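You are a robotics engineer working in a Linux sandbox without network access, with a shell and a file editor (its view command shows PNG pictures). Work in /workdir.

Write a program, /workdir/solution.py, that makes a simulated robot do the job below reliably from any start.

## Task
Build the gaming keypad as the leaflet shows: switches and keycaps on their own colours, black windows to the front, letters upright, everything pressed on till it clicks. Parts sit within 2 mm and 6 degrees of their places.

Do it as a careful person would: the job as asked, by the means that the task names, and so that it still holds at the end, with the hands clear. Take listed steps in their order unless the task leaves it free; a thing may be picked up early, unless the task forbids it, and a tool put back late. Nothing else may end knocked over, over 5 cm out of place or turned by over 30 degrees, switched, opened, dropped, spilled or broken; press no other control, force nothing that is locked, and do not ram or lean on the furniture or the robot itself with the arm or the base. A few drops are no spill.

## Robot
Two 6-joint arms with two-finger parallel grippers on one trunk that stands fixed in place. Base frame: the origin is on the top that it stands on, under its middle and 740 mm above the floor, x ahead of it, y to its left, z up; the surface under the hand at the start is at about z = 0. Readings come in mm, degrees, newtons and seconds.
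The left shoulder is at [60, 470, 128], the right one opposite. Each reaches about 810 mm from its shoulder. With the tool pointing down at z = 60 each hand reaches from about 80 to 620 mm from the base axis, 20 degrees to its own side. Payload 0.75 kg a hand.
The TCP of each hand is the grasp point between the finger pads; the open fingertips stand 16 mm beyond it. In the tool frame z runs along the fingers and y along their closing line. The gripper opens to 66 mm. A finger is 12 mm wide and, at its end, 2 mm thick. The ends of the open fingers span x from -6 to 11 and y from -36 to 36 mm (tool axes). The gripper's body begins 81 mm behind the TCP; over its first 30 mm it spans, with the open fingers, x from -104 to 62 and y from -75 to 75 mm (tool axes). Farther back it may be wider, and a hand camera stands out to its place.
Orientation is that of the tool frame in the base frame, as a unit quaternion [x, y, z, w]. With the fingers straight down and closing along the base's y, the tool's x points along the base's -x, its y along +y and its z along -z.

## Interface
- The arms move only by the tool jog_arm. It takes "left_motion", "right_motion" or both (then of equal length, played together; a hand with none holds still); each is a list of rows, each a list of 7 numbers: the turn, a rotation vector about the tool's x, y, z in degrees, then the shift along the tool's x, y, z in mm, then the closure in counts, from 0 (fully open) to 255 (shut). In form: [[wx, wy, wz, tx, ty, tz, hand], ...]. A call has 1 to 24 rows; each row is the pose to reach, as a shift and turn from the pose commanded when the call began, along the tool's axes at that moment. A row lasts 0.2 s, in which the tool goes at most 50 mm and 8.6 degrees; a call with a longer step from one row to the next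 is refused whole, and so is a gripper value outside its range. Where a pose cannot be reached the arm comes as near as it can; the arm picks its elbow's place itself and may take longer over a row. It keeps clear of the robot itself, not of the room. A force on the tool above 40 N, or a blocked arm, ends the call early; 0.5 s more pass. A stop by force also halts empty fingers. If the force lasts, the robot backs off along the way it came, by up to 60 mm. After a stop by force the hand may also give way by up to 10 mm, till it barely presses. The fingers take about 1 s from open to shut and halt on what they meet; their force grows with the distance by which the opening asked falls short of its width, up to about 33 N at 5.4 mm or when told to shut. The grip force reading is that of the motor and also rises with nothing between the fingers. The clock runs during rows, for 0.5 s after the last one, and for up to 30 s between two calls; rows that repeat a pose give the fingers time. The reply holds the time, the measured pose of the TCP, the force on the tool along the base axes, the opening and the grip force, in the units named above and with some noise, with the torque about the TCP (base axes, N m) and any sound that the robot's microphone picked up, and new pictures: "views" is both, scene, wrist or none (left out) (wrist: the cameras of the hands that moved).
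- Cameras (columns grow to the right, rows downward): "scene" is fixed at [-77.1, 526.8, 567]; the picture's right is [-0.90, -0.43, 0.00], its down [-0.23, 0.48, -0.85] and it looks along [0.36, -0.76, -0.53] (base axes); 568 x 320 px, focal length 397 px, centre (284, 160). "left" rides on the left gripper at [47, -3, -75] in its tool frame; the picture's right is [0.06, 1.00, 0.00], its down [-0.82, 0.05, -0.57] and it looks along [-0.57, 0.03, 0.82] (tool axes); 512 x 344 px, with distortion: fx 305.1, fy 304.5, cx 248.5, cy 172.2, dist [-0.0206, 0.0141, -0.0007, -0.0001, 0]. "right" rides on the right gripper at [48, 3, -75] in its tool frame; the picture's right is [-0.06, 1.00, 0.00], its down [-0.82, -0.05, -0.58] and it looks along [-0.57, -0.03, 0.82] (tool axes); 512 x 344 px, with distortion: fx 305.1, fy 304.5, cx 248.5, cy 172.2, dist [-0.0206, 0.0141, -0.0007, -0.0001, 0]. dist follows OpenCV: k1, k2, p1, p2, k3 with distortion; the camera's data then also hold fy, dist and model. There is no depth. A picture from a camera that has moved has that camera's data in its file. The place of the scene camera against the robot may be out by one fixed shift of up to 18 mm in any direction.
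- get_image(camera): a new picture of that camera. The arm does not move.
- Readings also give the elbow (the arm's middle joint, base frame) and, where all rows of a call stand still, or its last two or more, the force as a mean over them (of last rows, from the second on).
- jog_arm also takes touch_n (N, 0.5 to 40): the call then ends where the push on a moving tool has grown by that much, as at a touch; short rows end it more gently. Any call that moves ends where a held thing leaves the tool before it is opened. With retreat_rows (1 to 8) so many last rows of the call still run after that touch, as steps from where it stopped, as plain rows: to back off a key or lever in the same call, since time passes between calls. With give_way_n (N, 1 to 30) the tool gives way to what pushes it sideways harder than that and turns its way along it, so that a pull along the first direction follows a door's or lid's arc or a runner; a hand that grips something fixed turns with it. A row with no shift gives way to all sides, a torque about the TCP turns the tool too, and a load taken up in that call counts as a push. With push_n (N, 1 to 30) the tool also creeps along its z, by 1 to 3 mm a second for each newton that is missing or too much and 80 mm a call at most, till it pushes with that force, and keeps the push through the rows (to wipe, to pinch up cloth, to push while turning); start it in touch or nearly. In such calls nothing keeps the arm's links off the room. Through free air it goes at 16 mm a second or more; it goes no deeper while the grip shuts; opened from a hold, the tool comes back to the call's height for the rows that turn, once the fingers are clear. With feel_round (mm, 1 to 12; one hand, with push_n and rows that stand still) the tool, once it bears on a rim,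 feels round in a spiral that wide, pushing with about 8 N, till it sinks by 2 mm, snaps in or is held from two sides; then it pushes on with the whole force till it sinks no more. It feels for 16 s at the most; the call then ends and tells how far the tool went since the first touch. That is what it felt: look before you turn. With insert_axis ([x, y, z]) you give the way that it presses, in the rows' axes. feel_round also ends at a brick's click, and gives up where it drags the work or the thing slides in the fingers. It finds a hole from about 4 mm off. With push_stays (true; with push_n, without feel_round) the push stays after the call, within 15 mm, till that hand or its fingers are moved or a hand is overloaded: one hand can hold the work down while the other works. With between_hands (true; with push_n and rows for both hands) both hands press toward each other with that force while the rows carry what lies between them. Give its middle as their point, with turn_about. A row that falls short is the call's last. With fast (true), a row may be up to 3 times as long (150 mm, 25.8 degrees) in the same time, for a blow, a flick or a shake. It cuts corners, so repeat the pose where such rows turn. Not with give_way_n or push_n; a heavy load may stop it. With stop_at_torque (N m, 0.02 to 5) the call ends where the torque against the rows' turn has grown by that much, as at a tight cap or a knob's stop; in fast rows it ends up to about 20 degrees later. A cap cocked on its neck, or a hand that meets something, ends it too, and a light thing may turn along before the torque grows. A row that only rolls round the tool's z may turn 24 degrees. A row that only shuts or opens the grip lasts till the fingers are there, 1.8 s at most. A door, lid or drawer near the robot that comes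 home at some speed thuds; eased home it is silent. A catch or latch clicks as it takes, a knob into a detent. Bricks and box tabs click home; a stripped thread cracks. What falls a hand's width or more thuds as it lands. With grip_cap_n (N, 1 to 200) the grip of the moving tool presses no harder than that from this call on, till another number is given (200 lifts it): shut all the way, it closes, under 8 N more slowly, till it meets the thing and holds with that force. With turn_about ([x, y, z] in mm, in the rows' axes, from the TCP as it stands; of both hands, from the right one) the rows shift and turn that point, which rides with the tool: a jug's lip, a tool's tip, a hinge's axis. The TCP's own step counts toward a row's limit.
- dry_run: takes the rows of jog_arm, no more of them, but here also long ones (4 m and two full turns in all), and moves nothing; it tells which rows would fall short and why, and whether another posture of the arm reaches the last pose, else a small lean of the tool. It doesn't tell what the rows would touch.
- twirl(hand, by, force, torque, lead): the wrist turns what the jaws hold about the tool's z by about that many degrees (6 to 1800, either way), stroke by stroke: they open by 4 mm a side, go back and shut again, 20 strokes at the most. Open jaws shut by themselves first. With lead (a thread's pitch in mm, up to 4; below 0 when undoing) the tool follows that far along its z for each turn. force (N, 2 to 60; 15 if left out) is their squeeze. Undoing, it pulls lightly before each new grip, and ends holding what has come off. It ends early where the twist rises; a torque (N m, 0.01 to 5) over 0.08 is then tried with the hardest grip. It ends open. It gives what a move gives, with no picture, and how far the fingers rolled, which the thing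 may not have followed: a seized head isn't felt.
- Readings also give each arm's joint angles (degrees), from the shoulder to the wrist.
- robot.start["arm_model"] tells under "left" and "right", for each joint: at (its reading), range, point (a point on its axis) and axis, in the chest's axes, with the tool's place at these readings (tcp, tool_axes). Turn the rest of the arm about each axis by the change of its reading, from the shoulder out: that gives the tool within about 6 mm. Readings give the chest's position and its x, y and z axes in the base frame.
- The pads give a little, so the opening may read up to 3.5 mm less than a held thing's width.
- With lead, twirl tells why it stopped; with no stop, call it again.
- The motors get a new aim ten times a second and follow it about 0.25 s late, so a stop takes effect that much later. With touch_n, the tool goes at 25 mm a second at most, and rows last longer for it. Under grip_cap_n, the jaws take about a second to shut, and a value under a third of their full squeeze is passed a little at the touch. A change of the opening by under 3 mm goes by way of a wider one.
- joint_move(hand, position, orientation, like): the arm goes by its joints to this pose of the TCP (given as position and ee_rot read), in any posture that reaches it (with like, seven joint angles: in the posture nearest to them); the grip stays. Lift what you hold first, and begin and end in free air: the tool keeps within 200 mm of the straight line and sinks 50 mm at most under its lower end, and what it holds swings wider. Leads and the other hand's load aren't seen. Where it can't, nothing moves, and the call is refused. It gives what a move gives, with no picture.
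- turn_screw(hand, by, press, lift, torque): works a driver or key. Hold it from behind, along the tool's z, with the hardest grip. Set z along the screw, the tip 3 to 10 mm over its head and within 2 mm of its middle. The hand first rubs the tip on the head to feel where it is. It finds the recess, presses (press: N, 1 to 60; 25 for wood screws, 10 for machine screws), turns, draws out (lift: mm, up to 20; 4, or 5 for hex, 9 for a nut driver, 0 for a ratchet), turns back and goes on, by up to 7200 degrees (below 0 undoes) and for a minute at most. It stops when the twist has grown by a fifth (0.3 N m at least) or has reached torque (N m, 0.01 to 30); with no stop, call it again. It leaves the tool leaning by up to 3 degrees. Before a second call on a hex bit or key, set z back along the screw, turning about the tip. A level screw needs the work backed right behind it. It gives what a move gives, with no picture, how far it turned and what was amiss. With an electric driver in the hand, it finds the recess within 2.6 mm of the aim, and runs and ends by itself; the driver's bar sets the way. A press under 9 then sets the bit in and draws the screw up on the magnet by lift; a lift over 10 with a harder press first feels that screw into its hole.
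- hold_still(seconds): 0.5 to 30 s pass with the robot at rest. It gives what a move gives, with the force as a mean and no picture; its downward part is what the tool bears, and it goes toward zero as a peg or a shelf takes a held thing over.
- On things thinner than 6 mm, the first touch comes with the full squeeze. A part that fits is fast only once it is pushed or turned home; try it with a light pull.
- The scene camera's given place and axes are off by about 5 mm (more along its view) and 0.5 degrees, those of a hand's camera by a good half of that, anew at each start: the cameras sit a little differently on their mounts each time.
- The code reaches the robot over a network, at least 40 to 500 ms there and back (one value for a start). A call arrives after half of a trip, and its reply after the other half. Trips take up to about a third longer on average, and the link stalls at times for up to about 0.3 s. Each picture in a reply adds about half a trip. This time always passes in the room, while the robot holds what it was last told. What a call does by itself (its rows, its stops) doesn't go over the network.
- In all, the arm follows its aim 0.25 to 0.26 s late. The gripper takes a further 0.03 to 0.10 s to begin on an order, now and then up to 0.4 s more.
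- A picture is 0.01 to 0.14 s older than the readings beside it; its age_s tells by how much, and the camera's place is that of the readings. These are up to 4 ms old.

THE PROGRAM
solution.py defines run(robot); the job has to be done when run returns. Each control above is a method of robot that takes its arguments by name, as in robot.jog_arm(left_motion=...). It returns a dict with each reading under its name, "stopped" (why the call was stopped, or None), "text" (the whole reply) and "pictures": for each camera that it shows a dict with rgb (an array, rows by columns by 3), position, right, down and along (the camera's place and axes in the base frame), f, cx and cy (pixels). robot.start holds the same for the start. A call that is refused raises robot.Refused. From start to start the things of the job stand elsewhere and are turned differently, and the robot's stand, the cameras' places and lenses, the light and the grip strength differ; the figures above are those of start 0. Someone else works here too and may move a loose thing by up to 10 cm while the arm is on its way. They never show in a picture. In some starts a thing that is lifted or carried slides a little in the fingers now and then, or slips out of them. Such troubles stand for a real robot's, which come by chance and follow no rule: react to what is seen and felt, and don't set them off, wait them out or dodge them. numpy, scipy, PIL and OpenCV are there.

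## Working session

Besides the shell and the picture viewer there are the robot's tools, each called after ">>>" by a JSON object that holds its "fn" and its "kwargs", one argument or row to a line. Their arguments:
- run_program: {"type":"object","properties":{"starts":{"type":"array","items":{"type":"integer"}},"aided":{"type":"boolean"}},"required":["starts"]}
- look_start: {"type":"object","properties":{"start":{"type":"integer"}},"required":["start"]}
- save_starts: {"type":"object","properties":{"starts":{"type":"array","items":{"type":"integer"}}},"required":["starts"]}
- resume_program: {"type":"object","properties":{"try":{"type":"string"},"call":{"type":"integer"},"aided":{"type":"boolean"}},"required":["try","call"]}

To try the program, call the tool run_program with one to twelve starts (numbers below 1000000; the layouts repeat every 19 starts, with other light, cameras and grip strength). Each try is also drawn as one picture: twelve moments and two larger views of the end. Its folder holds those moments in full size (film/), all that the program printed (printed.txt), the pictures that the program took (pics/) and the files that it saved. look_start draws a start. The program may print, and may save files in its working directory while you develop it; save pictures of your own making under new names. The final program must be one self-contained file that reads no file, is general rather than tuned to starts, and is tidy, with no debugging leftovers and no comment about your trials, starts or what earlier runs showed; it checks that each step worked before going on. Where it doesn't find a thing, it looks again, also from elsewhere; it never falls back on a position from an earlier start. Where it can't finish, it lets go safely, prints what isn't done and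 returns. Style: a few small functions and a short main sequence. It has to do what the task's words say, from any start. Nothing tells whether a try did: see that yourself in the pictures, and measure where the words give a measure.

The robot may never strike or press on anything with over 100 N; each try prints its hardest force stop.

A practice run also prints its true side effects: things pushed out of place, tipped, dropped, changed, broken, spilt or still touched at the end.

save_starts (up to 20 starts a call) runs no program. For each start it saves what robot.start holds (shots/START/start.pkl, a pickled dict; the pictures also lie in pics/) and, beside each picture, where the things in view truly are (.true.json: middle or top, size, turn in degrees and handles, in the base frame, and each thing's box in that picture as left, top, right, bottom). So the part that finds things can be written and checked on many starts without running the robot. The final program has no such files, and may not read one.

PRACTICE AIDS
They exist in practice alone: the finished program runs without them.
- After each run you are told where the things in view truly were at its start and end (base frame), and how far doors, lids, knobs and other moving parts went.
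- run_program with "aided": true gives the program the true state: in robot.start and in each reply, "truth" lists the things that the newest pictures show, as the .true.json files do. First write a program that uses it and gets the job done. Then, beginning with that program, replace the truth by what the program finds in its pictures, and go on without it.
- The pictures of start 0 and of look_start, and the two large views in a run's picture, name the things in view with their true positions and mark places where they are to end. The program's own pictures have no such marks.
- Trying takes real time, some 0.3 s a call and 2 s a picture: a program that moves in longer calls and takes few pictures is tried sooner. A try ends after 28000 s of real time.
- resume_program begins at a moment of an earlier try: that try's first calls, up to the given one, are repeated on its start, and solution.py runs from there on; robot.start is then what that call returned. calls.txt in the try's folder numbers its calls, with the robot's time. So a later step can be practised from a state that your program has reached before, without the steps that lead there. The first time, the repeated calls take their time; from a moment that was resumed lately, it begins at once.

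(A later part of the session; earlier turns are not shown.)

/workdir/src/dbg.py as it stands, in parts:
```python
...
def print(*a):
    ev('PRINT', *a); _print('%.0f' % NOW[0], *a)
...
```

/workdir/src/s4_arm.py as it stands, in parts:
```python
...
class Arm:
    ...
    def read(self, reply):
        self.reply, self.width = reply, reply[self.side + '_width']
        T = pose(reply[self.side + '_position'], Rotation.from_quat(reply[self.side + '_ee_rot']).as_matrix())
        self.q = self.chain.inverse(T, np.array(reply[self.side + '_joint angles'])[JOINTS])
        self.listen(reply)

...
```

```bash
cd /workdir; cat src/s7_act.py; cat src/dbg.py
```

```text
# ---------------------------------------------------------------- the steps

def get_bearings(arms):
    """Looks the table over with both hands' cameras. Returns what lies where, or None."""
    for height in (190, 230, 165):
        shots = {arm: [] for arm in arms}
        for arm, (inner, outer) in zip(arms, [(90, 280), (-10, -200)]):
            for x, y, yaw in ((160, inner, 0), (160, outer, 0), (290, outer, 180), (290, inner, 180)):
                arm.set_out(level(x, y, height, yaw) @ DOWN, height)
                shots[arm].append(arm.shoot())
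            arm.mount = find_mount(arm, shots[arm])
            arm.gains = arm.gains * white_balance([arm.view(shot) for shot in shots[arm]])
        board = find_board(shots)
        if board is not None:
            bench = Bench(board)
            for arm in arms:
                for shot in shots[arm]:
                    bench.observe(arm.view(shot))
            return bench


def locate(arms, bench, name):
    """Looks for a thing until its place is known."""
    if name in bench.places:
        return
    for arm, T in lookouts(arms, bench, name):
        arm.set_out(T, T[2, 3])
        bench.merits = {other: 0.97 * merit for other, merit in bench.merits.items()}
        bench.observe(arm.look(), name)
        if name in bench.places:
            return
    raise Setback(f'the {name} is not to be seen')


def approach(arms, bench, name, whim):
    """Brings a hand over a thing and makes sure of it from close by. Returns how to grip it."""
    grasp = choose_grasp(arms, bench, name, whim)
    for _ in range(4):
        arm, tool = grasp.arm, grasp.tool
        arm.set_out(tool @ pose([0, 0, -32 if name in SMALL else -55]), bench.travel_height())
        expected = bench.forget(name)
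        bench.observe(arm.look(), name)
        if name not in bench.places:
            bench.mirages.append((name, expected))
            raise Setback(f'the {name} is not where it was seen')
        grasp = choose_grasp(arms, bench, name, whim)
        if grasp.arm is arm and (np.abs(offset(grasp.tool, tool)) < 16).all():
            return grasp
        whim = 0
    raise Setback(f'the {name} looks different each time')


def pick_up(arms, bench, name, whim):
    """Grips a thing and lifts it. Returns the arm that holds it."""
    _, arm, T, tool, opening = approach(arms, bench, name, whim)
    hold = inv(T) @ tool
    arm.set_opening(opening)
    for _ in range(3):
        arm.creep(T @ hold, (1, 1.5, 0.8))
        sight = arm.look().best(bench.shape(name), [T], 10, (2, 2, 1, 0.5, 0.5, 2))
        if sight.score < 0.35:
            raise Setback(f'the {name} is not between the fingers')
        T = sight.pose
        if (np.abs(carry(inv(T @ hold), arm.tool[:3, 3])) < [1.8, 2.5, 1.3]).all():
            break
    arm.held = inv(arm.tool) @ T
    arm.held[1, 3] = inv(hold)[1, 3]
    arm.grip(0)
    if not -4.5 < arm.width - kind_of(name).width < 2.5:
        arm.grip(opening)
        raise Setback(f'the fingers closed to {arm.width} mm, which is not the {name}')
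    arm.load = name
    bench.forget(name)
    arm.go(raised(arm.tool, 25), pace=12)
    see_load(arm, bench, arm.look())
    return arm


def see_load(arm, bench, view):
    """Finds how the load sits in the fingers, where it may slide."""
    sight = view.best(bench.shape(arm.load), [arm.carried], 10, (1.5, 0.4, 1, 1, 2.5, 1), axes=arm.tool[:3, :3])
    if sight.score < 0.35:
        raise Setback(f'the {arm.load} is not seen in the fingers')
    arm.held = inv(arm.tool) @ sight.pose


def sight_seat(arm, bench, reach):
    """Finds the load and the keypad in one picture."""
    view = arm.look()
    see_load(arm, bench, view)
    view.cover.insert(0, (SHAPES[arm.load], arm.carried))
    sight = view.best(bench.keypad, [bench.places['case']], reach, (4, 4, 2, 0.7, 0.7, 2))
    if sight.score < 0.4 or sight.count < 60:
        bench.forget('case')
        raise Setback('the case is not where it was')
    bench.put('case', sight.pose, 2)


def over_seat(arm, bench, height, shift=0):
    """The tool's pose that has the load this high over its seat."""
    return bench.places['case'] @ pose([shift, 0, height]) @ seat_of(arm.load) @ inv(arm.held)


def line_up(arm, bench, shift):
    """Brings the load just over its seat, to a fraction of a millimetre."""
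    clear = kind_of(arm.load).clear
    for attempt in range(5):
        if not can_seat(arm, bench, arm.load, inv(arm.held)):
            raise Setback(f'the {arm.load} sits badly in the fingers')
        arm.creep(over_seat(arm, bench, clear, shift), (0.45, 0.45, 1.5))
        sight_seat(arm, bench, 8)
        miss = offset(bench.places['case'] @ pose([shift, 0, clear]) @ seat_of(arm.load), arm.carried)
        if np.hypot(*miss[:2]) < 0.6 + 0.1 * attempt and np.abs(miss[3:]).max() < 2 + 0.3 * attempt:
            return clear - miss[2]
    raise Setback(f'the {arm.load} does not line up')


def press_on(arm, bench):
    """Presses the load on to its seat until it clicks, and lets go."""
    name = arm.load
    arm.travel(over_seat(arm, bench, kind_of(name).clear + 22), bench.travel_height(), 25)
    sight_seat(arm, bench, 30)
    for attempt, shift in enumerate((0, 0, 0.9, -0.9, 0)):
        height = line_up(arm, bench, shift)
        arm.clicked = False
        arm.go(pose(bench.places['case'][:3, 2] * (1.5 - height)) @ arm.tool, pace=2.5)
        for force in (5, 9, 14):
            if not arm.clicked:
                arm.bear(force + 2.5 * attempt)
        arm.bear(0)
        if arm.clicked:
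            bench.add(name)
            return let_go(arm)
        arm.back_off(height + 3)
    raise Setback(f'the {name} does not click')


def let_go(arm):
    arm.load = None
    arm.grip(arm.width + 11)
    arm.back_off(30)


def set_down(arms, bench, arm):
    """Stands the load on a free spot."""
    name = arm.load
    bench.last[name] = arm.carried
    tool = choose_shelf(arms, bench, arm)
    arm.travel(raised(tool, 14), bench.travel_height(), 25)
    arm.go(raised(tool, -5), pace=3)
    arm.bear(0)
    bench.put(name, arm.carried)
    let_go(arm)


def recover(arms, bench, arm):
    """Leaves a hand empty and clear of all things."""
    for _ in range(3):
        try:
            if arm.load and arm.width < 4:
                bench.last[arm.load], arm.load = arm.carried, None
            if arm.tool[2, 3] < bench.travel_height() - 10:
                arm.go(raised(arm.tool, bench.travel_height() - arm.tool[2, 3]))
            return arm.load and set_down(arms, bench, arm)
        except Setback as why:
            print('while making ready to try again:', why)


def mount(arms, bench, name):
    """Puts one part on the keypad, by way of whatever it takes. Returns whether it is on."""
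    setbacks = 0
    for _ in range(16):
        try:
            locate(arms, bench, 'case')
            locate(arms, bench, name)
            arm = pick_up(arms, bench, name if well_placed(arms, bench) else 'case', 15 * max(0, setbacks - 1))
            if can_seat(arm, bench, arm.load, inv(arm.held)):
                press_on(arm, bench)
            else:
                set_down(arms, bench, arm)
        except Setback as why:
            print(f'{name}: {why}')
            setbacks += 1
            for arm in arms:
                recover(arms, bench, arm)
        if name in bench.built:
            return True
    return False


def run(robot):
    left, right = arms = Arm(robot, 'left'), Arm(robot, 'right')
    left.other, right.other = right, left
    bench = get_bearings(arms)
    for name in ORDER if bench else []:
        if not mount(arms, bench, name):
            break
    for arm in arms:
        arm.park()
    missing = ORDER[len(bench.built) if bench else 0:]
    print('not done: ' + ', '.join(missing) if missing else 'the keypad is built')


# ---- development hooks
import pickle, time, traceback, zlib
np.set_printoptions(precision=1, suppress=True, linewidth=220)
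LOG, SHOTS, EVENTS, NOW, STATE = [], [], [], [0.0], {}
def ev(*a):
    EVENTS.append('%6.1f ' % NOW[0] + ' '.join(str(x) for x in a))
def pp(T): return '[%.1f %.1f %.1f y%.1f t%.1f]' % (*T[:3, 3], yaw_of(T), tilt_of(T))
def nm(shape): return next((n for n, s in SHAPES.items() if s is shape), 'keypad')
def wrap(owner, name, after=None, before=None):
    f = getattr(owner, name) if owner else globals()[name]
    def g(*a, **k):
        if before: before(*a, **k)
        out = f(*a, **k)
        if after: after(out, *a, **k)
        return out
    setattr(owner, name, g) if owner else globals().__setitem__(name, g)
def _read(out, self, reply):
    NOW[0] = reply['t']
    LOG.append(dict(side=self.side, q=self.q, leads=self.leads.copy(), r={k: v for k, v in reply.items() if k not in ('pictures', 'arm_model', 'text', 'truth')}))
    if reply.get('stopped') or reply.get('heard'): ev('!', self.side, reply.get('stopped'), reply.get('heard'))
wrap(Arm, 'read', _read)
wrap(Arm, 'play', lambda out, self, *a: LOG[-1].update(aim=self.aim))
def _shoot(out, self):
    b = STATE.get('bench')
    SHOTS.append(dict(side=self.side, shot=out, t=NOW[0], call=len(LOG) - 2 + len(SHOTS) + 1, load=self.load, held=self.held.copy(), tool=self.tool, mount=self.mount, gains=self.gains, fits=[],
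                      bench=b and dict(board=b.board, places=dict(b.places), last=dict(b.last), built=list(b.built), merits=dict(b.merits))))
    ev('#%d' % (len(SHOTS) - 1), 'call', SHOTS[-1]['call'], self.side, pp(self.tool @ DOWN), 'w', self.width)
wrap(Arm, 'shoot', _shoot)
def _view(out, self, shot):
    s = next(s for s in SHOTS if s['shot'] is shot); s.update(tool=self.tool_at(shot[1]), mount=self.mount, gains=self.gains); out.log = s['fits']
wrap(Arm, 'view', _view)
DEPTH = [0]
_best = View.best
def best(self, shape, guesses, *a, **k):
    s = _best(self, shape, guesses, *a, **k)
    if not DEPTH[0] and s.count:
        self.log.append((nm(shape), tuple(s)))
        ev('    fit', nm(shape), pp(s.pose), '%.2f/%d' % (s.score, s.count), offset(s.pose, guesses[-1]) if len(guesses) == 1 else '')
    return s
View.best = best
_rec = recognise
def recognise(view, name, *a):
    DEPTH[0] += 1; s = _rec(view, name, *a); DEPTH[0] -= 1
    if s.trust > 0.7: view.log.append((name, tuple(s)))
    if s.trust > 0.7 and STATE.get('bench'): ev('    rec', name, pp(s.pose), 'look %.2f score %.2f' % (s.look, s.score))
    return s
def _bear(b, arms):
    STATE['bench'] = b
    ev('board', pp(b.board), [a.error for a in arms])
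    for n, T in b.places.items(): ev('   ', n, pp(T), '%.2f' % b.merits[n])
wrap(None, 'get_bearings', _bear)
wrap(None, 'choose_grasp', lambda g, arms, bench, name, whim: ev('grasp', name, g.arm.side, pp(g.tool @ DOWN), 'cost %.0f open %.0f' % (g.cost, g.opening)))
wrap(None, 'choose_shelf', lambda T, arms, bench, arm: ev('shelf', arm.load, pp(T @ arm.held)))
wrap(None, 'mount', None, lambda arms, bench, name: ev('=====', name))
wrap(None, 'see_load', lambda o, arm, bench, view: ev('    held', min((offset(inv(arm.held), hold_for(arm.load, s)) for s in (0, 180)), key=lambda v: abs(v[3:]).max())))
wrap(None, 'sight_seat', lambda o, arm, bench, reach: ev('    rel', offset(inv(bench.places['case']) @ arm.carried, seat_of(arm.load))))
wrap(Arm, 'creep', lambda o, self, goal, within: ev('  creep', carry(inv(goal), self.tool[:3, 3]), 'calls', len(LOG) - STATE['n']), lambda *a: STATE.update(n=len(LOG)))
wrap(Arm, 'bear', lambda o, self, f: ev('  bear', f, self.reply[self.side + '_wrist_force'], offset(inv(STATE['bench'].last['case']) @ self.carried, seat_of(self.load))[:3] if self.load != 'case' else ''))
wrap(Arm, 'grip', lambda o, self, w: ev('  grip %.1f' % w, self.width))
_print = print
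def print(*a):
    ev('PRINT', *a); _print('%.0f' % NOW[0], *a)
_run = run
def run(robot):
    t0 = time.process_time()
    try:
        _run(robot)
    except BaseException:
        print(traceback.format_exc()[-700:])
    finally:
        _print('t %.0f cpu %.0f shots %d calls %d' % (NOW[0], time.process_time() - t0, len(SHOTS), len(LOG)))
        open('events.txt', 'w').write('\n'.join(EVENTS) + '\n')
        pickle.dump(dict(log=LOG, shots=SHOTS, start={k: v for k, v in robot.start.items() if k != 'pictures'}), open('log.pkl', 'wb'))
```

```bash
cd /workdir; cat dev/t13.py; echo ------; cat dev/t15.py; echo -----; cat dev/hyp.sh; echo ----; cat dev/t12.py; echo; echo ----; cat dev/mk2.py; echo ---; cat dev/lib.py; ls dev my
```

```text
exec(open('dev/lib.py').read())
S=pickle.load(open('my/survey2.pkl','rb')); rows=sum([pickle.load(open(f'my/hyp{k}.pkl','rb')) for k in (0,1)],[])
def parts(self, shape, T):
    middle = T[:3, 3] + T[:3, :3] @ (shape.corners.min(0) + shape.corners.max(0)) / 2
    scale=self.focus[0] / max(carry(inv(self.eye), middle)[2], 60); radius = 17 * scale
    centre = self.project(middle)
    (u0, v0), (u1, v1) = (np.clip(centre + side * radius, 0, self.size).astype(int) for side in (-1, 1))
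    shown = self.shown(carry(T, shape.points))
    if shown < 0.5: return None
    weights = ramp(np.linalg.norm(np.mgrid[u0:u1, v0:v1].T - centre, axis=-1), radius, 0.75 * radius)
    weights = (weights * self.open[v0:v1, u0:u1])[..., None]
    labels, tones, normals = self.draw([(shape, T)])
    labels, paints = labels[2 * v0:2 * v1, 2 * u0:2 * u1], np.array(list(PAINTS.values()))[tones]
    inks = [np.isin(tones, TONES.index(tone))[:, None] for tone in ('black', 'white')]
    table = np.hstack([paints, *(paints * n[:, None] for n in normals.T), *inks, np.sign(tones)[:, None]])
    layers = cv2.resize(table.astype(np.float32)[labels], None, fx=0.5, fy=0.5, interpolation=cv2.INTER_LINEAR)
    return layers,weights,self.ground[v0:v1, u0:u1],self.smooth[v0:v1, u0:u1],scale,shown
def look(P,keep=1,wide=2.2,fine=0,ink=(1,1),noise=9,tint=0,blur=1.1):
    if P is None: return 0,1
    layers,weights,ground,rgb,scale,shown=P; radius=17*scale
    *shades, black, white, cover = np.split(cv2.GaussianBlur(layers, (0, 0), blur), [3, 6, 9, 12, 13, 14], axis=-1)
    shadows = [cv2.GaussianBlur(1 - cover, (0, 0), radius / 5)[..., None] * shades[0], cv2.GaussianBlur(cover, (0, 0), radius / 5)[..., None] * (1 - cover) * ground]
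    L=[rgb-ground,rgb - (1 - cover) * ground,*shades,*shadows]+[black*ground]*ink[0]+[white*ground]*ink[1]+[cover*np.float32([100,0,-100])]*tint
    X=np.concatenate(L,axis=-1).astype(np.float32)
    if fine: X=cv2.GaussianBlur(X,(0,0),fine*scale)
    if keep<1: X=X-(1-keep)*cv2.GaussianBlur(X,(0,0),wide*scale)
    X=(X*weights).reshape(-1,len(L),3).transpose(1,0,2).reshape(len(L),-1).astype(float); e,b,A=X[0],X[1],X[2:]
    rest = b - np.linalg.solve(A @ A.T + 1e3 * np.eye(len(A)), A @ b) @ A
    inside=cover[...,0]>.9; level=(np.median(rgb[inside].mean(-1))+5)/(np.median(ground[inside].mean(-1))+5) if inside.any() else 1
    return (1 - (rest ** 2).sum() / ((e ** 2).sum()+3*noise*(weights**2).sum())) * min(1, shown + 0.1),level
VAR=eval(sys.argv[2]); last=None
for row in rows[int(sys.argv[1])::2]:
    if last!=(row['r'],row['i']): last=(row['r'],row['i']); v=mkview(S[row['r']]['V'][row['i']])
    row['L']=[[look(P,**k) for k in VAR] for P in (parts(v,SHAPES[h[0]],h[5][0]) if h[5][1]>.2 else None for h in row['H'])]
pickle.dump((VAR,rows[int(sys.argv[1])::2]),open(f'my/looks{sys.argv[1]}.pkl','wb'))
------
__name__='x'
exec(open('dev/t14.py').read())
k,w,tip=eval(sys.argv[1]); sel=eval('lambda r:'+sys.argv[2]); ims=[]
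for r in rows:
    if not r['H'] or not sel(r): continue
    t=trusts(r,k,w,tip); j=t.argmax(); h=r['H'][j]
    if (r['tag'] and right(r,h)==2) or (not r['tag'] and t[j]<.85): continue
    v=mkview(S[r['r']]['V'][r['i']]); sc=305/r['dist']; own=[i for i,g in enumerate(r['H']) if g[0]==r['tag'] and g[1]==(95 if r['tag']=='knob' and r['r'] in('13:10','17:48') else 0)]
    for i in [j]+([max(own,key=lambda i:t[i])] if own else []):
        g=r['H'][i]; im=overlay(v,[(SHAPES[g[0]],g[5][0])],4/sc,(*r['px'],20*sc),f"{g[0]} t{tilt_of(g[5][0]):.0f}"); im=cv2.resize(im,(160,160))
        cv2.circle(im,(80,80),2,(0,255,0),-1); cv2.putText(im,'%.2f %.2f %.2f'%(r['L'][i][k][0],g[5][1],r['L'][i][k][1]),(3,154),0,.45,(0,255,255),1); ims.append(im)
print(len(ims)); mont(ims[:60],10)
-----
export OMP_NUM_THREADS=1 OPENBLAS_NUM_THREADS=1; cd /workdir
python3 dev/t12.py 0 > my/o1.txt 2>&1 & python3 dev/t12.py 1 > my/o2.txt 2>&1; wait; tail -qn 3 my/o1.txt my/o2.txt
python3 dev/t13.py 0 "$1" & python3 dev/t13.py 1 "$1"; wait; python3 dev/t14.py "[(.4,.1)]"
----
# all hypotheses at all spots and true places of the pale parts
exec(open('dev/lib.py').read())
S=pickle.load(open('my/survey2.pkl','rb')); rows=[]; t0=time.time(); PALE=['white switch','white cap','knob']
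def hyps(view,name,pixel,floor,reach):
    shape,out=SHAPES[name],[]
    for tilt in (0,95,180):
        if tilt==180 and 'switch' in name: continue
        T = pose(R=turn([tilt, 0, 0])) @ pose(-(shape.corners.min(0) + shape.corners.max(0)) / 2)
        middle = view.on_level(pixel, floor - carry(T, shape.corners)[:, 2].min())
        yaws = range(0, (180 if name=='knob' else 360) if tilt == 95 else 1 if name == 'knob' else 90 if tilt else 360, 15)
        G=[level(*middle, yaw) @ T for yaw in yaws]
        if name=='knob' and tilt==0: G+=[pose(middle,turn(25*np.array([np.cos(a),np.sin(a),0])))@T for a in np.radians(range(0,360,60))]
        sl=view.slide(shape,view.best(shape, G, reach, (5, 5, 2, 5, 5, 10)).pose,2).score if 0 else 0
        s = view.best(shape, G, reach, (5, 5, 2, 5, 5, 10))
        for spin in ([0] if name=='knob' else [0,90,180,270]):
            out.append((name,tilt,spin,sl,s.score,tuple(view.fit(shape,s.pose@level(0,0,0,spin),(1,1,.5,2,2,3),reaches=(3,2)))))
        if name=='knob' and tilt==95: out.append((name,tilt,1,sl,s.score,tuple(view.fit(shape,s.pose@pose([0,0,14.6],turn([180,0,0])),(1,1,.5,2,2,3),reaches=(3,2)))))
    return out
rng=np.random.default_rng(0)
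for r in list(S)[int(sys.argv[1])::2]:
    d=S[r]; B=Bench(d['board']); th=d['th']; P={n:np.array(t['centre'])+[*d['shift'],0] for n,t in th.items() if n in SMALL}
    for i,x in enumerate(d['V']):
        v=mkview(x); px=list(spots(v)); tags=[]
        for p in px: tags.append(next((n for n in P if np.linalg.norm(v.on_level(p,P[n][2])-P[n])<13),None))
        found=[True]*len(px)
        for n in PALE:
            if n in P and n not in tags and v.shown(P[n]+np.array([[a,b,0] for a in(-9,9) for b in(-9,9)]))==1 and np.linalg.norm(P[n]-v.eye[:3,3])<1.6*v.eye[2,3]+30: px.append(v.project(P[n])); tags.append(n); found.append(False)
        for p,tag,f in zip(px,tags,found):
            pt=v.on_level(p,10); dist=carry(inv(v.eye),pt)[2]; names=names_at(v,p,int(7*305/dist)); q=v.on_level(p,20)
            if any((np.abs(carry(inv(level(*th[k]['centre'],th[k]['yaw'])),q-[*d['shift'],0])[:2])<CASE/2+9).all() for k in ('case','frame') if k in th) and not tag: continue
            if tag in PALE: use=PALE
            elif tag and rng.random()<.25: use=names
            elif not tag and names and r!='16:1' and rng.random()<.2: use=names
            else: continue
            rows.append(dict(r=r,i=i,px=p,tag=tag,found=f,names=names,dist=dist,H=[h for n in use for h in hyps(v,n,p,float(B.floor(pt)),2*int(6*305/dist))]))
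pickle.dump(rows,open(f'my/hyp{sys.argv[1]}.pkl','wb')); print(len(rows),time.time()-t0)

----
__name__='x'
exec(open('dev/show.py').read())
S=pickle.load(open('my/survey.pkl','rb'))
for d in S.values():
    d['shift']=None
for st in (40,46,48,49,42,57):
    D=load(f'17:{st}'); th={short(k):v for k,v in pickle.load(open(f'runs/017_start{st}/truth.pkl','rb')).items()}
    S[f'17:{st}']=dict(V=[(s['shot'][0],s['tool'],s['mount'],s['shot'][2],s['gains']) for s in D['shots']],board=D['shots'][-1]['bench']['board'],th=th)
D=load(16); th={}
for f in glob.glob('shots/1/pics/*.true.json'):
    for t in json.load(open(f))['things']: th[short(t['name'])]=t
S['16:1']=dict(V=[(s['shot'][0],s['tool'],s['mount'],s['shot'][2],s['gains']) for s in [D['shots'][k] for k in (161,162,163,171,172,173,174,175,176,234,235,236,237,238,239,240)]],board=D['shots'][-1]['bench']['board'],th={k:th[k] for k in ('white switch','knob','frame')})
for r,d in S.items():
    f=d['th']['frame']; true=level(*f['centre'][:2],0,f['yaw'])@pose([0,-44,0]); d['shift']=d['board'][:2,3]-true[:2,3]; print(r,d['shift'],end='; ')
pickle.dump(S,open('my/survey2.pkl','wb'))
ims=[]
for r,d in S.items():
    if r[:2]!='17': continue
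    for k,x in enumerate(d['V'][8:]):
        n=('white switch','white cap','knob')[k//4]
        if n!='knob' and k%4 in (2,): continue
        v=mkview(x); t=d['th'][n]; p=np.array(t['centre'])+[*d['shift'],0]; sc=305/np.linalg.norm(p-v.eye[:3,3])
        im=overlay(v,[],7.3/sc*.55,(*v.project(p),20*sc)); ims.append(cv2.resize(im,(160,160)))
mont(ims,10)
---
import glob, json, pickle, sys, time, os
for f in sorted(glob.glob('/workdir/src/s[0-9]*.py')): exec(compile(open(f).read(), f, 'exec'))
sys.path.insert(0,'/workdir/dev')
from mont import mont
np.set_printoptions(precision=2, suppress=True, linewidth=220)
def short(n): return n.replace('key switch', 'switch').replace('keycap', 'cap').replace('keypad top ', '').replace('keypad case', 'case').replace('volume ', '')
def load(run):
    r,_,st=str(run).partition(':')
    return pickle.load(open(glob.glob('/workdir/runs/%03d_start%s/log.pkl'%(int(r),st or '*'))[0],'rb'))
def view_of(s): return View(s['picture'], s['eye'].copy(), [(hand_shape(s['width']), s['tool'])])
def overlay(view, items, zoom=2, roi=None, text=None, cover=True):
    im=cv2.resize(view.rgb.clip(0,255)[...,::-1].astype(np.uint8),None,fx=zoom,fy=zoom,interpolation=cv2.INTER_CUBIC)
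    for n,(shape,T) in enumerate(items):
        keep=view.cover; view.cover=list(items[n+1:])+keep; uv=view.edges(shape,T,items[:n])[1]; view.cover=keep
        for p in (uv+.5)*zoom-.5: cv2.circle(im,tuple(int(v) for v in np.round(p*4)),3,(255,0,255),-1,cv2.LINE_AA,2)
    if roi is not None:
        x,y,r=roi; im=cv2.getRectSubPix(im,(int(2*r*zoom),int(2*r*zoom)),(float(x*zoom),float(y*zoom)))
    im=np.ascontiguousarray(im[::-1,::-1])
    if text: cv2.putText(im,text,(3,14),0,.45,(0,255,255),1)
    return im
def mkview(x): return View(x[0],x[1]@x[2],[(hand_shape(x[3]),x[1])],x[4])
dev:
an1.py
an2.py
an3.py
an4.py
arm1.py
b.sh
base0.py
build.sh
cover.py
crop.py
fitparts.py
hyp.sh
kin.py
lay.py
lib.py
mk.py
mk2.py
mont.py
p1.py
presses.py
prof.py
rect.py
shapes_dev.py
show.py
t1.py
t10.py
t11.py
t12.py
t13.py
t14.py
t15.py
t2.py
t3.py
t4.py
t5.py
t6.py
t7.py
t8.py
t9.py
tools.py
vis.py

my:
a.png
a.txt
b.txt
cap.png
cap.txt
casefit.pkl
close.pkl
fl.pkl
hyp0.pkl
hyp1.pkl
looks0.pkl
looks1.pkl
m.png
m1.png
o1.txt
o2.txt
parts.pkl
prof
rows0.pkl
rows1.pkl
s10.png
s19.png
s21.png
s27.png
s30.png
s35.png
s36.png
scenes0.png
scenes12.png
scenes18.png
scenes6.png
survey.pkl
survey2.pkl
sw.txt
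switch.png
views_10.pkl
views_19.pkl
views_21.pkl
views_27.pkl
views_30.pkl
views_35.pkl
views_36.pkl
```

```bash
cd /workdir; cat dev/presses.py; python3 dev/presses.py 16 | cut -c1-200 | head -60; grep -n -B8 -A4 pop runs/016_start1/events.txt | cut -c1-170 | head -40; cat dev/t14.py; cat dev/show.py
```

```text
import sys,re,glob
for r in sys.argv[1:]:
  for f in sorted(glob.glob('/workdir/runs/%03d_start%s/events.txt'%(int(r.split(':')[0]),(r.split(':')+['*'])[1]))):
    print(f); name=''; row=None; held=rel=tool=''
    for l in open(f):
        t,b=l[:6],l[7:].strip()
        if b.startswith('====='): name=b[6:]
        if b.startswith('#'): tool=b.split()[0]+' '+b.split()[3][0]+' '+re.search(r't[\d.]+\]',b).group()[:-1]
        if b.startswith('held'): held=re.sub(' +',' ',b[5:])
        if b.startswith('rel'): rel=re.sub(' +',' ',b[4:])
        if b.startswith('!') and 'snap' in b: row=(row or [])+['SNAP']
        if b.startswith('bear') and b.count('[')==2:
            v=b.split('[')[2].rstrip(']').split()
            if b.split()[1]=='0':
                if row: print(name,tool,'held',held,'rel',rel,' '.join(row))
                row=None
            else: row=(row or [])+['%s:%s'%(b.split()[1],','.join(v))]
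/workdir/runs/016_start1/events.txt
red switch #16 l t2.9 held [ 0.3 -0.2 -2. 0.3 -3.7 -1.1] rel [ 0.1 0.4 8.3 0. 0.8 -0. ] 5.0:-1.3,0.3,2.5 SNAP 9.0:-1.4,-0.1,1.3
yellow switch #23 l t6.5 held [-0.6 0.2 -0.6 -1.6 -6.2 -0.9] rel [-0.4 -0. 8.1 -0.6 0.1 0.1] 5.0:-1.1,0.3,2. 9.0:-1.,0.2,1.6 14.0:-0.6,0.,0.9
yellow switch #24 l t6.2 held [-0.4 0.2 -0.6 -1.8 -5.6 -0.7] rel [ 0.6 0. 7.7 0.4 -0.5 -0.3] 7.5:1.7,0.4,5. 11.5:1.6,0.2,4.9 16.5:1.5,0.2,4.6
yellow switch #25 l t6.0 held [-0.3 0.2 -0.6 -2.1 -4.9 -0.8] rel [ 0.7 0.5 8.1 0.3 -0.8 0.1] 10.0:1.4,0.8,5.2 14.0:-1.1,0.4,1.3 19.0:-0.4,-0.2,0.6
yellow switch #28 l t6.6 held [-0.6 0.3 -0.8 -2.6 -6.7 -1. ] rel [-1.1 -0.4 8.1 0.1 0.5 0. ] SNAP 12.5:-0.8,-0.1,1.3 16.5:-0.6,-0.1,1.1 SNAP 21.5:-0.5,-0.1,0.8
green switch #33 l t2.3 held [-0.9 -0.2 0.2 0.6 1.5 0.2] rel [-0.6 -0.1 8.1 0.1 0.5 0.4] 5.0:0.1,-0.,1.8 9.0:0.4,-0.2,-0.8 14.0:0.2,-0.4,-2.1
green switch #37 l t4.6 held [-1.7 -0.2 -1.4 0.9 -6.3 -0.8] rel [-0.2 -0. 8.5 -0.4 1.7 0.3] 7.5:-0.7,0.3,0.7 11.5:-0.8,0.1,0.7 SNAP 16.5:-0.7,0.1,0.6
blue switch #44 l t6.2 held [-1.6 0. -2.1 -0.6 -5.2 0.1] rel [-0.3 -0.2 7.2 -0. -0.9 -0. ] 5.0:-1.,0.2,2.1 9.0:-1.2,-0.2,1.6 14.0:-1.2,-0.3,1.5
blue switch #46 l t5.5 held [-2.1 0.1 -1.7 -0.9 -6.1 -0.3] rel [-0.2 -0.3 8.4 0.2 0.7 -0.4] 7.5:-1.2,-0.3,1.6 11.5:-0.9,-0.3,1.3 16.5:-0.9,-0.4,1.2
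blue switch #47 l t6.4 held [-1.9 0.1 -1.8 -0.9 -5.6 0. ] rel [ 0.6 -0.1 7.4 -0.2 -1.1 0. ] 10.0:1.5,0.5,5. 14.0:1.1,0.5,4.8 19.0:0.8,0.2,4.1
blue switch #49 l t4.4 held [-1.7 0.2 -1.7 -0.9 -4.3 -0.1] rel [-0.4 0.2 8.5 0.1 -0.1 -0.2] 12.5:-0.7,0.2,1. 16.5:-0.7,0.2,1. 21.5:-0.7,0.,1.
blue switch #50 l t4.3 held [-1.8 0.1 -1.6 -0.9 -4.2 0.1] rel [ 0.2 -0.5 8.3 0. -0.3 -0.1] 15.0:-0.6,-0.3,0.7 19.0:-0.6,-0.2,0.6 24.0:-0.6,-0.3,0.6
blue switch #57 l t5.0 held [-0.7 -0.1 -4.3 0.1 -4.8 -0.4] rel [ 0.1 0.5 8.9 0.2 -0.4 0.2] 5.0:-0.8,0.5,3.9 9.0:-1.2,0.5,3.9 14.0:-1.2,0.4,3.9
blue switch #64 l t5.1 held [ 0.1 -0.3 -3.5 2.5 -4.9 0.9] rel [ 0.1 0.2 7.9 -0.3 0.3 -0.5] 5.0:-1.,-0.2,2.9 9.0:-1.,-0.3,2.9 14.0:-1.1,-0.3,2.8
blue switch #65 l t5.4 held [ 0.2 -0.3 -3.5 2.7 -4.9 1. ] rel [ 0.2 -0.4 8. -0.4 -0.1 0.4] 7.5:-0.9,-0.3,3. 11.5:-0.9,-0.3,2.9 16.5:-0.9,-0.3,2.9
blue switch #77 l t6.3 held [-0.2 -0.2 -3.5 1.6 -5.5 0.4] rel [ 0. -0.1 8.9 -0.4 -0.7 0. ] 5.0:-0.6,0.,3.1 9.0:-0.7,-0.,3.1 14.0:-0.7,-0.,3.1
blue switch #78 l t5.8 held [-0.3 -0.3 -3.3 2.3 -5.4 0.4] rel [-0.2 0.3 7.8 -0.8 -0.4 0. ] 7.5:-0.8,-0.1,3.1 11.5:-0.9,-0.2,3. 16.5:-0.9,-0.2,3.
blue switch #86 l t3.4 held [-0.2 -0. -3.8 1.3 -5.1 0.6] rel [-0.3 -0. 7. -0.3 2. -0.4] 5.0:-0.6,-0.1,3.1 9.0:-0.6,-0.1,3. 14.0:-0.6,-0.2,3.
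blue switch #88 l t5.3 held [-0.2 -0. -3.8 1. -5. 0.2] rel [ 0.2 -0.1 7.5 -0.2 -0.4 0.1] 7.5:1.2,0.1,5.4 11.5:0.7,0.1,5.2 16.5:-1.,-0.2,3.3
blue switch #89 l t5.0 held [-0.3 -0. -3.7 0.9 -4.9 0.2] rel [ 0.7 0.5 8.1 0. -0.1 0.1] 10.0:1.5,0.2,5. 14.0:1.3,-0.,4.8 19.0:1.3,0.,4.6
blue switch #90 l t4.8 held [-0.2 -0.1 -3.8 1.1 -5. 0.3] rel [-0.7 -0. 7.7 -0. 0.2 -0. ] 12.5:-0.9,-0.1,3.4 16.5:-0.9,-0.2,3.3 21.5:-0.8,-0.2,3.3
blue switch #92 l t5.1 held [-0.2 -0.1 -3.8 1. -5.1 0.1] rel [-0.4 -0.3 7.3 0.2 0.2 -0. ] 15.0:-1.,-0.5,3.2 19.0:-1.,-0.5,3.2 24.0:-1.,-0.7,3.1
blue switch #97 r t6.2 held [ 0.4 -0.1 -3.2 0.4 6.2 -0.4] rel [ 0.3 -0.1 8. 0.6 -1.4 -0.2] 5.0:0.7,0.1,2.3 9.0:0.7,0.1,2.3 14.0:0.7,-0.,2.2
blue switch #99 r t1.5 held [-0.4 -0.1 -2.5 -0.1 -0.7 -0.4] rel [-0.4 0. 6.3 -0.2 0.6 0.4] 7.5:-0.5,0.2,1. 11.5:-0.5,0.1,0.9 16.5:-0.5,0.1,0.9
blue switch #101 r t0.5 held [-0.7 -0. -3.2 0. -1. -0.8] rel [ 0.7 0.1 7.6 -0. -0.1 0.2] 10.0:-0.2,-0.1,1.6 14.0:-0.2,-0.2,1.5 19.0:-0.2,-0.4,1.5
blue switch #102 r t0.6 held [-0.5 -0. -2.7 -0.2 -0.8 -0.6] rel [-1.4 -0. 7.5 0.6 -0.1 -0.1] 12.5:-1.3,-0.2,0.4 16.5:-1.3,-0.3,0.3 21.5:-1.3,-0.4,0.3
blue switch #103 r t0.7 held [-0.5 -0. -2.6 -0.1 -0.7 -0.6] rel [-0.4 -0.4 8.1 -0.1 0.2 0.3] 15.0:-0.5,-0.3,0.9 19.0:-0.5,-0.5,0.8 24.0:-0.5,-0.6,0.8
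blue switch #108 r t1.8 held [-0.1 0.2 -2.2 -1. -0.6 -0.6] rel [-0.1 0.5 8.4 0.6 -2. -0.2] 5.0:-0.6,0.2,2.5 9.0:-0.6,0.3,0.6 14.0:-0.7,0.2,0.5
blue switch #109 r t1.3 held [-0.1 0.2 -2.2 -1.2 -0.6 -0.6] rel [-0. 0.5 8. 0.4 -0.4 0. ] 7.5:-0.6,0.5,0.6 11.5:-0.6,0.4,0.5 16.5:-0.6,0.2,0.5
blue switch #110 r t2.1 held [-0.7 0.2 -3.4 -1. -1.1 -0.8] rel [ 1.4 0.1 8.4 -0.6 0.4 0.3] 10.0:-0.2,0.,2.1 14.0:-0.3,-0.1,2. 19.0:-0.3,-0.2,1.9
blue switch #111 r t1.1 held [-0.3 0.2 -2.5 -1.3 -0.7 -0.3] rel [-0.7 0.2 7.6 0.3 -0.3 -0.6] 12.5:-0.5,0.2,0.9 16.5:-0.6,0.2,0.9 21.5:-0.9,-0.2,0.8
blue switch #112 r t1.7 held [-0.2 0.1 -2.3 -0.6 -0.7 -0.7] rel [-0.3 -0.5 7.7 -0.5 1. 0.5] 15.0:-1.,-0.4,0.9 19.0:-1.,-0.4,0.9 24.0:-1.,-0.5,0.9
blue switch #121 r t0.2 held [-0.5 -0.2 -1.7 0.3 -0.3 -0.2] rel [-0.1 -0.4 6.8 -0.2 0. 0.3] 5.0:-0.3,-0.2,1.1 9.0:-0.3,-0.3,0.2 14.0:-0.4,-0.4,0.2
blue switch #125 r t1.6 held [-0.4 -0. -1.5 -0.6 -0.1 -0.2] rel [-0.1 0.3 8.7 1. -0. -0.2] 7.5:-0.9,0.2,-0.1 11.5:-0.9,0.1,-0.1 16.5:-0.9,-0.1,-0.2
blue switch #126 r t1.9 held [-0.4 0. -1.6 -0.7 -0.1 -0.1] rel [ 0.6 0.5 7.6 -0.2 0.1 0.1] 10.0:-0.4,0.2,0.2 14.0:-0.4,0.1,0.2 19.0:-0.4,0.,0.2
blue switch #127 r t1.7 held [-0.4 -0. -1.5 -0.6 -0.3 -0.1] rel [-1.4 0.1 8.2 -0.1 0.3 -0.1] 12.5:-1.,-0.1,0.1 16.5:-1.,-0.2,-0. 21.5:-1.,-0.3,-0.
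blue switch #129 r t1.7 held [-0.6 0.1 -1.7 -0.9 -0.2 -0.3] rel [0.4 0.2 7.1 0.1 0.3 0. ] 15.0:-0.4,-0.,0.2 19.0:-0.4,-0.1,0.1 24.0:-0.4,-0.3,0.1
blue switch #136 r t0.7 held [-0.7 0.1 -2.1 -0.5 0.2 -0.3] rel [-0.1 0.6 8.2 0.2 -1. 0.3] 5.0:-0.3,0.4,2.8 9.0:-0.4,0.1,1.1 14.0:-0.4,-0.2,0.6
blue switch #137 r t1.7 held [-0.8 0.1 -2.2 -0.7 0. -0.6] rel [ 0.3 -0.1 7.7 -0.1 0. 0.2] 7.5:-0.5,0.1,1. 11.5:-0.6,-0.,0.9 16.5:-0.6,-0.2,0.8
blue switch #139 r t1.6 held [-1. 0.1 -2.8 -0.5 0. -0.5] rel [ 1.1 -0.2 8. -0.1 -0.1 0.2] 10.0:0.1,0.3,1.4 14.0:0.,0.2,1.3 19.0:0.,0.1,1.4
blue switch #141 r t1.8 held [-0.7 0.1 -2.1 -0.5 0.3 -0.6] rel [-0.3 0.2 8.7 0.8 -0.1 -0.3] 12.5:-0.5,-0.3,0.6 16.5:-0.4,-0.4,0.6 21.5:-0.5,-0.4,0.5
blue switch #143 r t2.3 held [-0.6 0.1 -1.9 -0.9 0.4 -0.2] rel [ 0.4 0.5 7.2 0. 0. -0.2] 15.0:-0.2,0.1,0.8 19.0:-0.2,-0.,0.7 24.0:-0.3,-0.1,0.7
blue switch #149 r t2.5 held [ 1.9 0.1 -1.3 -1. -1.4 -0.3] rel [-0.1 0.2 7.3 1. -1.9 0.1] 5.0:-0.4,0.6,2.3 9.0:-0.6,-0.,0.6 14.0:-0.6,0.2,-0.2
blue switch #150 r t1.5 held [ 1.9 0. -1.1 -0.6 -1.5 -0.8] rel [ 0. -0.4 8.3 -0.5 -0.4 0.4] 7.5:-0.8,-0.3,1.5 11.5:-0.8,-0.3,-0.9 16.5:-0.8,-0.4,-1.
blue switch #151 r t0.8 held [ 1.8 0.1 -1.3 -0.8 -1.9 -1. ] rel [1.1 0. 8.5 0.2 0.2 0.3] 10.0:-0.2,0.,-0.1 14.0:-0.5,-0.1,-0.4 19.0:-0.5,-0.2,-0.4
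blue switch #152 r t1.0 held [ 1.7 0. -1.4 -0.3 -2. -1.1] rel [-1.3 -0.2 7.8 -0.2 0.2 -0. ] 12.5:-0.8,-0.1,-0.1 16.5:-0.8,-0.2,-0.2 21.5:-0.8,-0.3,-0.2
blue switch #153 r t0.8 held [ 1.9 0. -1. -0.4 -1.9 -1.2] rel [-0.1 -0. 7.4 0.3 0.1 0.1] 15.0:-0.8,-0.2,-0.9 19.0:-0.9,-0.2,-1. 24.0:-0.9,-0.4,-1.1
blue switch #160 r t2.4 held [-0. 0.1 -2.2 -0.7 -1.1 -1.1] rel [ 0.5 -0.1 7.9 0. -1.6 0.2] 5.0:-0.3,0.1,2.1 SNAP 9.0:-0.5,-0.4,0.6
white switch #192 l t6.3 held [-0.3 -0.1 3.5 0.5 6.7 0.2] rel [ 0.4 0.4 8.4 -0.3 -0.6 -0. ] 5.0:-0.5,0.1,2.3 9.0:-0.8,-0.2,2.1 14.0:-0.6,-0.7,1.7
white switch #194 l t7.2 held [-0.5 -0.4 2.5 1.2 7.7 -0. ] rel [-0.2 0.3 7.6 -0.5 -0.6 -0.2] 7.5:-0.1,0.3,1.5 11.5:-0.4,0.1,1.4 16.5:-0.2,0.,1.3
white switch #197 l t8.0 held [-0.6 -0.6 2.8 2. 7.9 0.2] rel [ 0.8 -0.4 8.2 -0.6 -0.3 0.1] 10.0:1.8,-0.1,-1.5 14.0:1.4,-0.4,-3. SNAP 19.0:0.9,-0.3,-3.8
red cap #203 l t0.8 held [-0.1 0. -1.6 -0.5 -2.1 -0.2] rel [ 0.1 0.5 10.4 -0.1 0.1 0.2] 5.0:-0.5,0.2,0.2 9.0:-0.3,-0.4,-2.1 SNAP 14.0:-0.3,-0.3,-2.7
yellow cap #208 l t1.5 held [-1.3 0.3 -2.1 -1.3 -0.6 0.5] rel [ 0.3 0.5 11.4 -0.2 -0.3 -0.4] 5.0:-0.2,0.5,2.3 SNAP 9.0:-0.4,-0.2,1.2
green cap #214 r t0.7 held [ 1.1 -0.1 -1. -0.4 -1.4 0.1] rel [-0.2 -0.3 12.2 0.3 0.1 0.1] SNAP
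blue cap #220 r t2.2 held [-0.1 -0.2 -2.7 0.8 0.2 -0.5] rel [-0.4 -0.1 11.7 0.1 -0.1 -0. ] SNAP 5.0:-0.1,-0.1,0.6
white cap #227 r t2.6 held [-0.4 -0.2 -1. 0.9 0.3 0.5] rel [-0. -0.3 9.9 0.3 0. -0. ] 5.0:0.6,-0.7,-0. 9.0:0.4,-0.7,-1. SNAP 14.0:-0.1,-1.1,-1.9
frame #233 l t2.6 held [-1.5 -0. -0.5 -0.2 0.4 -0.4] rel [-0. -0.1 20. -0.2 -0.5 0.4] 5.0:1.1,0.1,1.1 SNAP 9.0:1.2,-0.3,-3.2
159- 258.2     held [-0.3  0.2 -0.6 -2.1 -4.9 -0.8]
160- 258.2     fit keypad [119.9 -15.6 16.4 y-89.9 t0.5] 0.71/478 [-0.1 -0.2 -0.  -0.1 -0.1 -0.1]
161- 258.2     rel [ 0.7  0.5  8.1  0.3 -0.8  0.1]
162- 261.9   bear 10.0 [1.2, 0.9, 8.1] [1.4 0.8 5.2]
163- 263.3   bear 14.0 [0.1, -0.1, 8.7] [-1.1  0.4  1.3]
164- 265.0   bear 19.0 [0.6, -0.1, 17.3] [-0.4 -0.2  0.6]
165- 266.6   bear 0 [0.1, -0.9, -0.2] [-0.6  0.2  1. ]
166- 268.3 ! left None snap
167: 271.8 ! left None pop
168- 271.8   creep [0.4 0.2 0.6] calls 1
169- 271.8 #26 call 104 left [120.1 14.1 41.0 y-90.8 t5.4] w 14.0
170- 271.8     fit yellow switch [120.0 16.8 23.9 y-90.1 t1.1] 0.59/183 [ 0.   0.1  0.1  0.8 -0.4 -0.1]
171- 271.8     held [-0.5  0.4 -0.7 -2.5 -5.8 -0.7]
--
252- 405.8     fit green switch [118.4 2.4 24.9 y-90.3 t1.8] 0.63/188 [-0.  -0.1 -0.1  1.6  0.3  0.2]
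253- 405.8     held [-1.7 -0.2 -1.4  0.9 -6.3 -0.8]
254- 405.8     fit keypad [118.3 -9.8 16.4 y-90.6 t0.4] 0.69/402 [-0.3  0.  -0.2  0.1 -0.1  0. ]
255- 405.8     rel [-0.2 -0.   8.5 -0.4  1.7  0.3]
256- 409.8   bear 7.5 [-0.6, -0.3, 4.7] [-0.7  0.3  0.7]
257- 411.3   bear 11.5 [0.0, 0.8, 11.2] [-0.8  0.1  0.7]
258- 412.8 ! left None snap
259- 412.8   bear 16.5 [-0.5, 0.9, 16.5] [-0.7  0.1  0.6]
260: 414.4 ! left None pop
261- 414.4   bear 0 [0.0, -0.8, 2.0] [-1.   0.3  0.8]
262- 415.8   grip 25.2 25.5
263- 417.9 ===== blue switch
264- 417.9 grasp blue switch left [263.7 227.8 30.6 y-89.5 t0.0] cost -11 open 33
--
1305-1849.7 #160 call 802 right [117.4 -14.5 40.1 y88.3 t2.4] w 14.1
1306-1849.7     fit blue switch [117.0 -17.7 24.5 y-90.6 t1.1] 0.73/197 [-0.  -0.4  0.9 -1.3  0.2  0.1]
1307-1849.7     held [-0.   0.1 -2.2 -0.7 -1.1 -1.1]
1308-1849.7     fit keypad [117.2 -10.1 16.8 y-90.7 t0.9] 0.47/522 [-0.1 -0.   0.5  0.2  0.2  0.1]
1309-1849.7     rel [ 0.5 -0.1  7.9  0.  -1.6  0.2]
1310-1853.3   bear 5.0 [-0.9, 1.4, -0.1] [-0.3  0.1  2.1]
1311-1854.8 ! right None snap
1312-1854.8   bear 9.0 [-0.8, 3.3, 4.3] [-0.5 -0.4  0.6]
1313:1856.1 ! right None pop
1314-1856.1   bear 0 [-0.8, 0.3, 0.0] [-0.6 -0.1  0.8]
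1315-1857.4   grip 25.1 25.2
1316-1859.4 ===== white switch
exec(open('dev/lib.py').read())
S=pickle.load(open('my/survey2.pkl','rb')); L=[pickle.load(open(f'my/looks{k}.pkl','rb')) for k in (0,1)]; VAR=L[0][0]; rows=L[0][1]+L[1][1]
def right(row,h):
    n,T=h[0],h[5][0]; t=S[row['r']]['th'].get(n)
    if n!=row['tag']: return 0
    if n=='knob': return 2*((tilt_of(T)<50) if t['tilt']<50 else 60<tilt_of(T)<120)
    if tilt_of(T)>30: return 0
    return 1+(abs(wrapped(yaw_of(T)-t['yaw']))<15)
def trusts(row,k,w,tip):
    return np.array([l[k][0]+w*h[5][1]-tip*(tilt_of(h[5][0])>50)-.6*ramp(l[k][1],*((.55,.35) if h[0]=='knob' else (.85,.55)))*(h[0] in('knob','white cap','white switch')) for h,l in zip(row['H'],row['L'])])
def report(k,w,tip):
    out=[]
    for grp in ('white switch','white cap','knob','col'):
        for near in (1,0):
            R=[r for r in rows if r['tag'] and (r['tag']==grp or grp=='col' and r['tag'][:4] not in('whit','knob')) and (r['dist']<170)==near and r['H']]
            ok=np.array([right(r,r['H'][trusts(r,k,w,tip).argmax()]) for r in R]); t=[trusts(r,k,w,tip).max() for r,o in zip(R,ok) if o]
            out.append('%d/%d/%d %.2f'%((ok==0).sum(),(ok==1).sum(),len(R),np.percentile(t,10)))
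    f=[trusts(r,k,w,tip).max() for r in rows if not r['tag'] and r['H']]
    print(k,w,tip,' | '.join(out),'false',np.percentile(f,[90,97,100]))
if __name__=='__main__':
  for k in range(len(VAR)):
    print(VAR[k])
    for w,tip in eval(sys.argv[1]): report(k,w,tip)
  for g in ('white switch','white cap','knob'): print(g,'not spotted',[(r['r'],r['i']) for r in rows if r['tag']==g and not r['found']],'not named',sum(r['tag']==g and g not in r['names'] for r in rows))
# usage: show.py run zoom radius name shot...   (overlay of logged fits, cropped round `name`)
exec(open('/workdir/dev/lib.py').read())
def getview(s):
    p,q,w=s['shot']; return View(p,s['tool']@s['mount'],[(hand_shape(w),s['tool'])],s['gains'])
def shape_of(n,s): return keypad_shape(s['bench']['built']) if n=='keypad' else SHAPES[n]
if __name__=='__main__':
    D=load(sys.argv[1]); zoom=float(sys.argv[2]); r=int(sys.argv[3]); name=sys.argv[4].replace('_',' '); ims=[]
    for k in sys.argv[5:]:
        raw=k.endswith('r'); s=D['shots'][int(k.rstrip('r'))]; v=getview(s)
        fits=[(n,Sight(*t)) for n,t in s['fits']]
        mine=[f for n,f in fits if n==name]; best=max(mine,key=lambda f:f.trust) if mine else None
        items=[(shape_of(n,s),f.pose) for n,f in fits if n in('keypad','case','frame') and f.score>.4 and n!=name]+([(shape_of(name,s),best.pose)] if best else [])
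        c=v.project(carry(best.pose,[0,0,4])) if best else (256,172)
        ims.append(overlay(v,[] if raw else items,zoom,(*c,r) if r else None,k+(' %.2f %.2f'%(best.look,best.score) if best else '')))
    mont(ims,max(1,int(1650//ims[0].shape[1])))
```

```bash
cd /workdir; ls runs/016_start1 | head -20; grep -n '!' runs/016_start1/events.txt | cut -c1-100; cat runs/016_start1/printed.txt | tail -5; ls runs/016_start1/film | head -20; python3 - <<'E'
import glob
for f in glob.glob('/workdir/runs/016_start1/*.txt')+glob.glob('/workdir/runs/016_start1/*.json'): print(f,len(open(f).read()))
E
```

```text
calls.txt
events.txt
film
film.png
log.pkl
pics
printed.txt
solution.py
90: 161.0 ! left None snap
166: 268.3 ! left None snap
167: 271.8 ! left None pop
188: 302.7 ! left None snap
258: 412.8 ! left None snap
260: 414.4 ! left None pop
1311:1854.8 ! right None snap
1313:1856.1 ! right None pop
1737:2358.0 ! left None snap
1777:2422.1 ! left None snap
1813:2467.8 ! left None snap
1854:2525.2 ! right None snap
1896:2579.4 ! right None snap
1947:2632.8 ! right None snap
1984:2696.9 ! left None snap
2981 knob: no hand can reach the knob
2981 knob: no hand can reach the knob
2981 knob: no hand can reach the knob
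2987 not done: knob
t 2987 cpu 555 shots 258 calls 913
00_0s.png
01_90s.png
02_152s.png
03_305s.png
04_475s.png
05_727s.png
06_996s.png
07_1227s.png
08_1514s.png
09_2077s.png
10_2556s.png
11_2987s.png
/workdir/runs/016_start1/calls.txt 24669
/workdir/runs/016_start1/events.txt 141077
/workdir/runs/016_start1/printed.txt 1712
```

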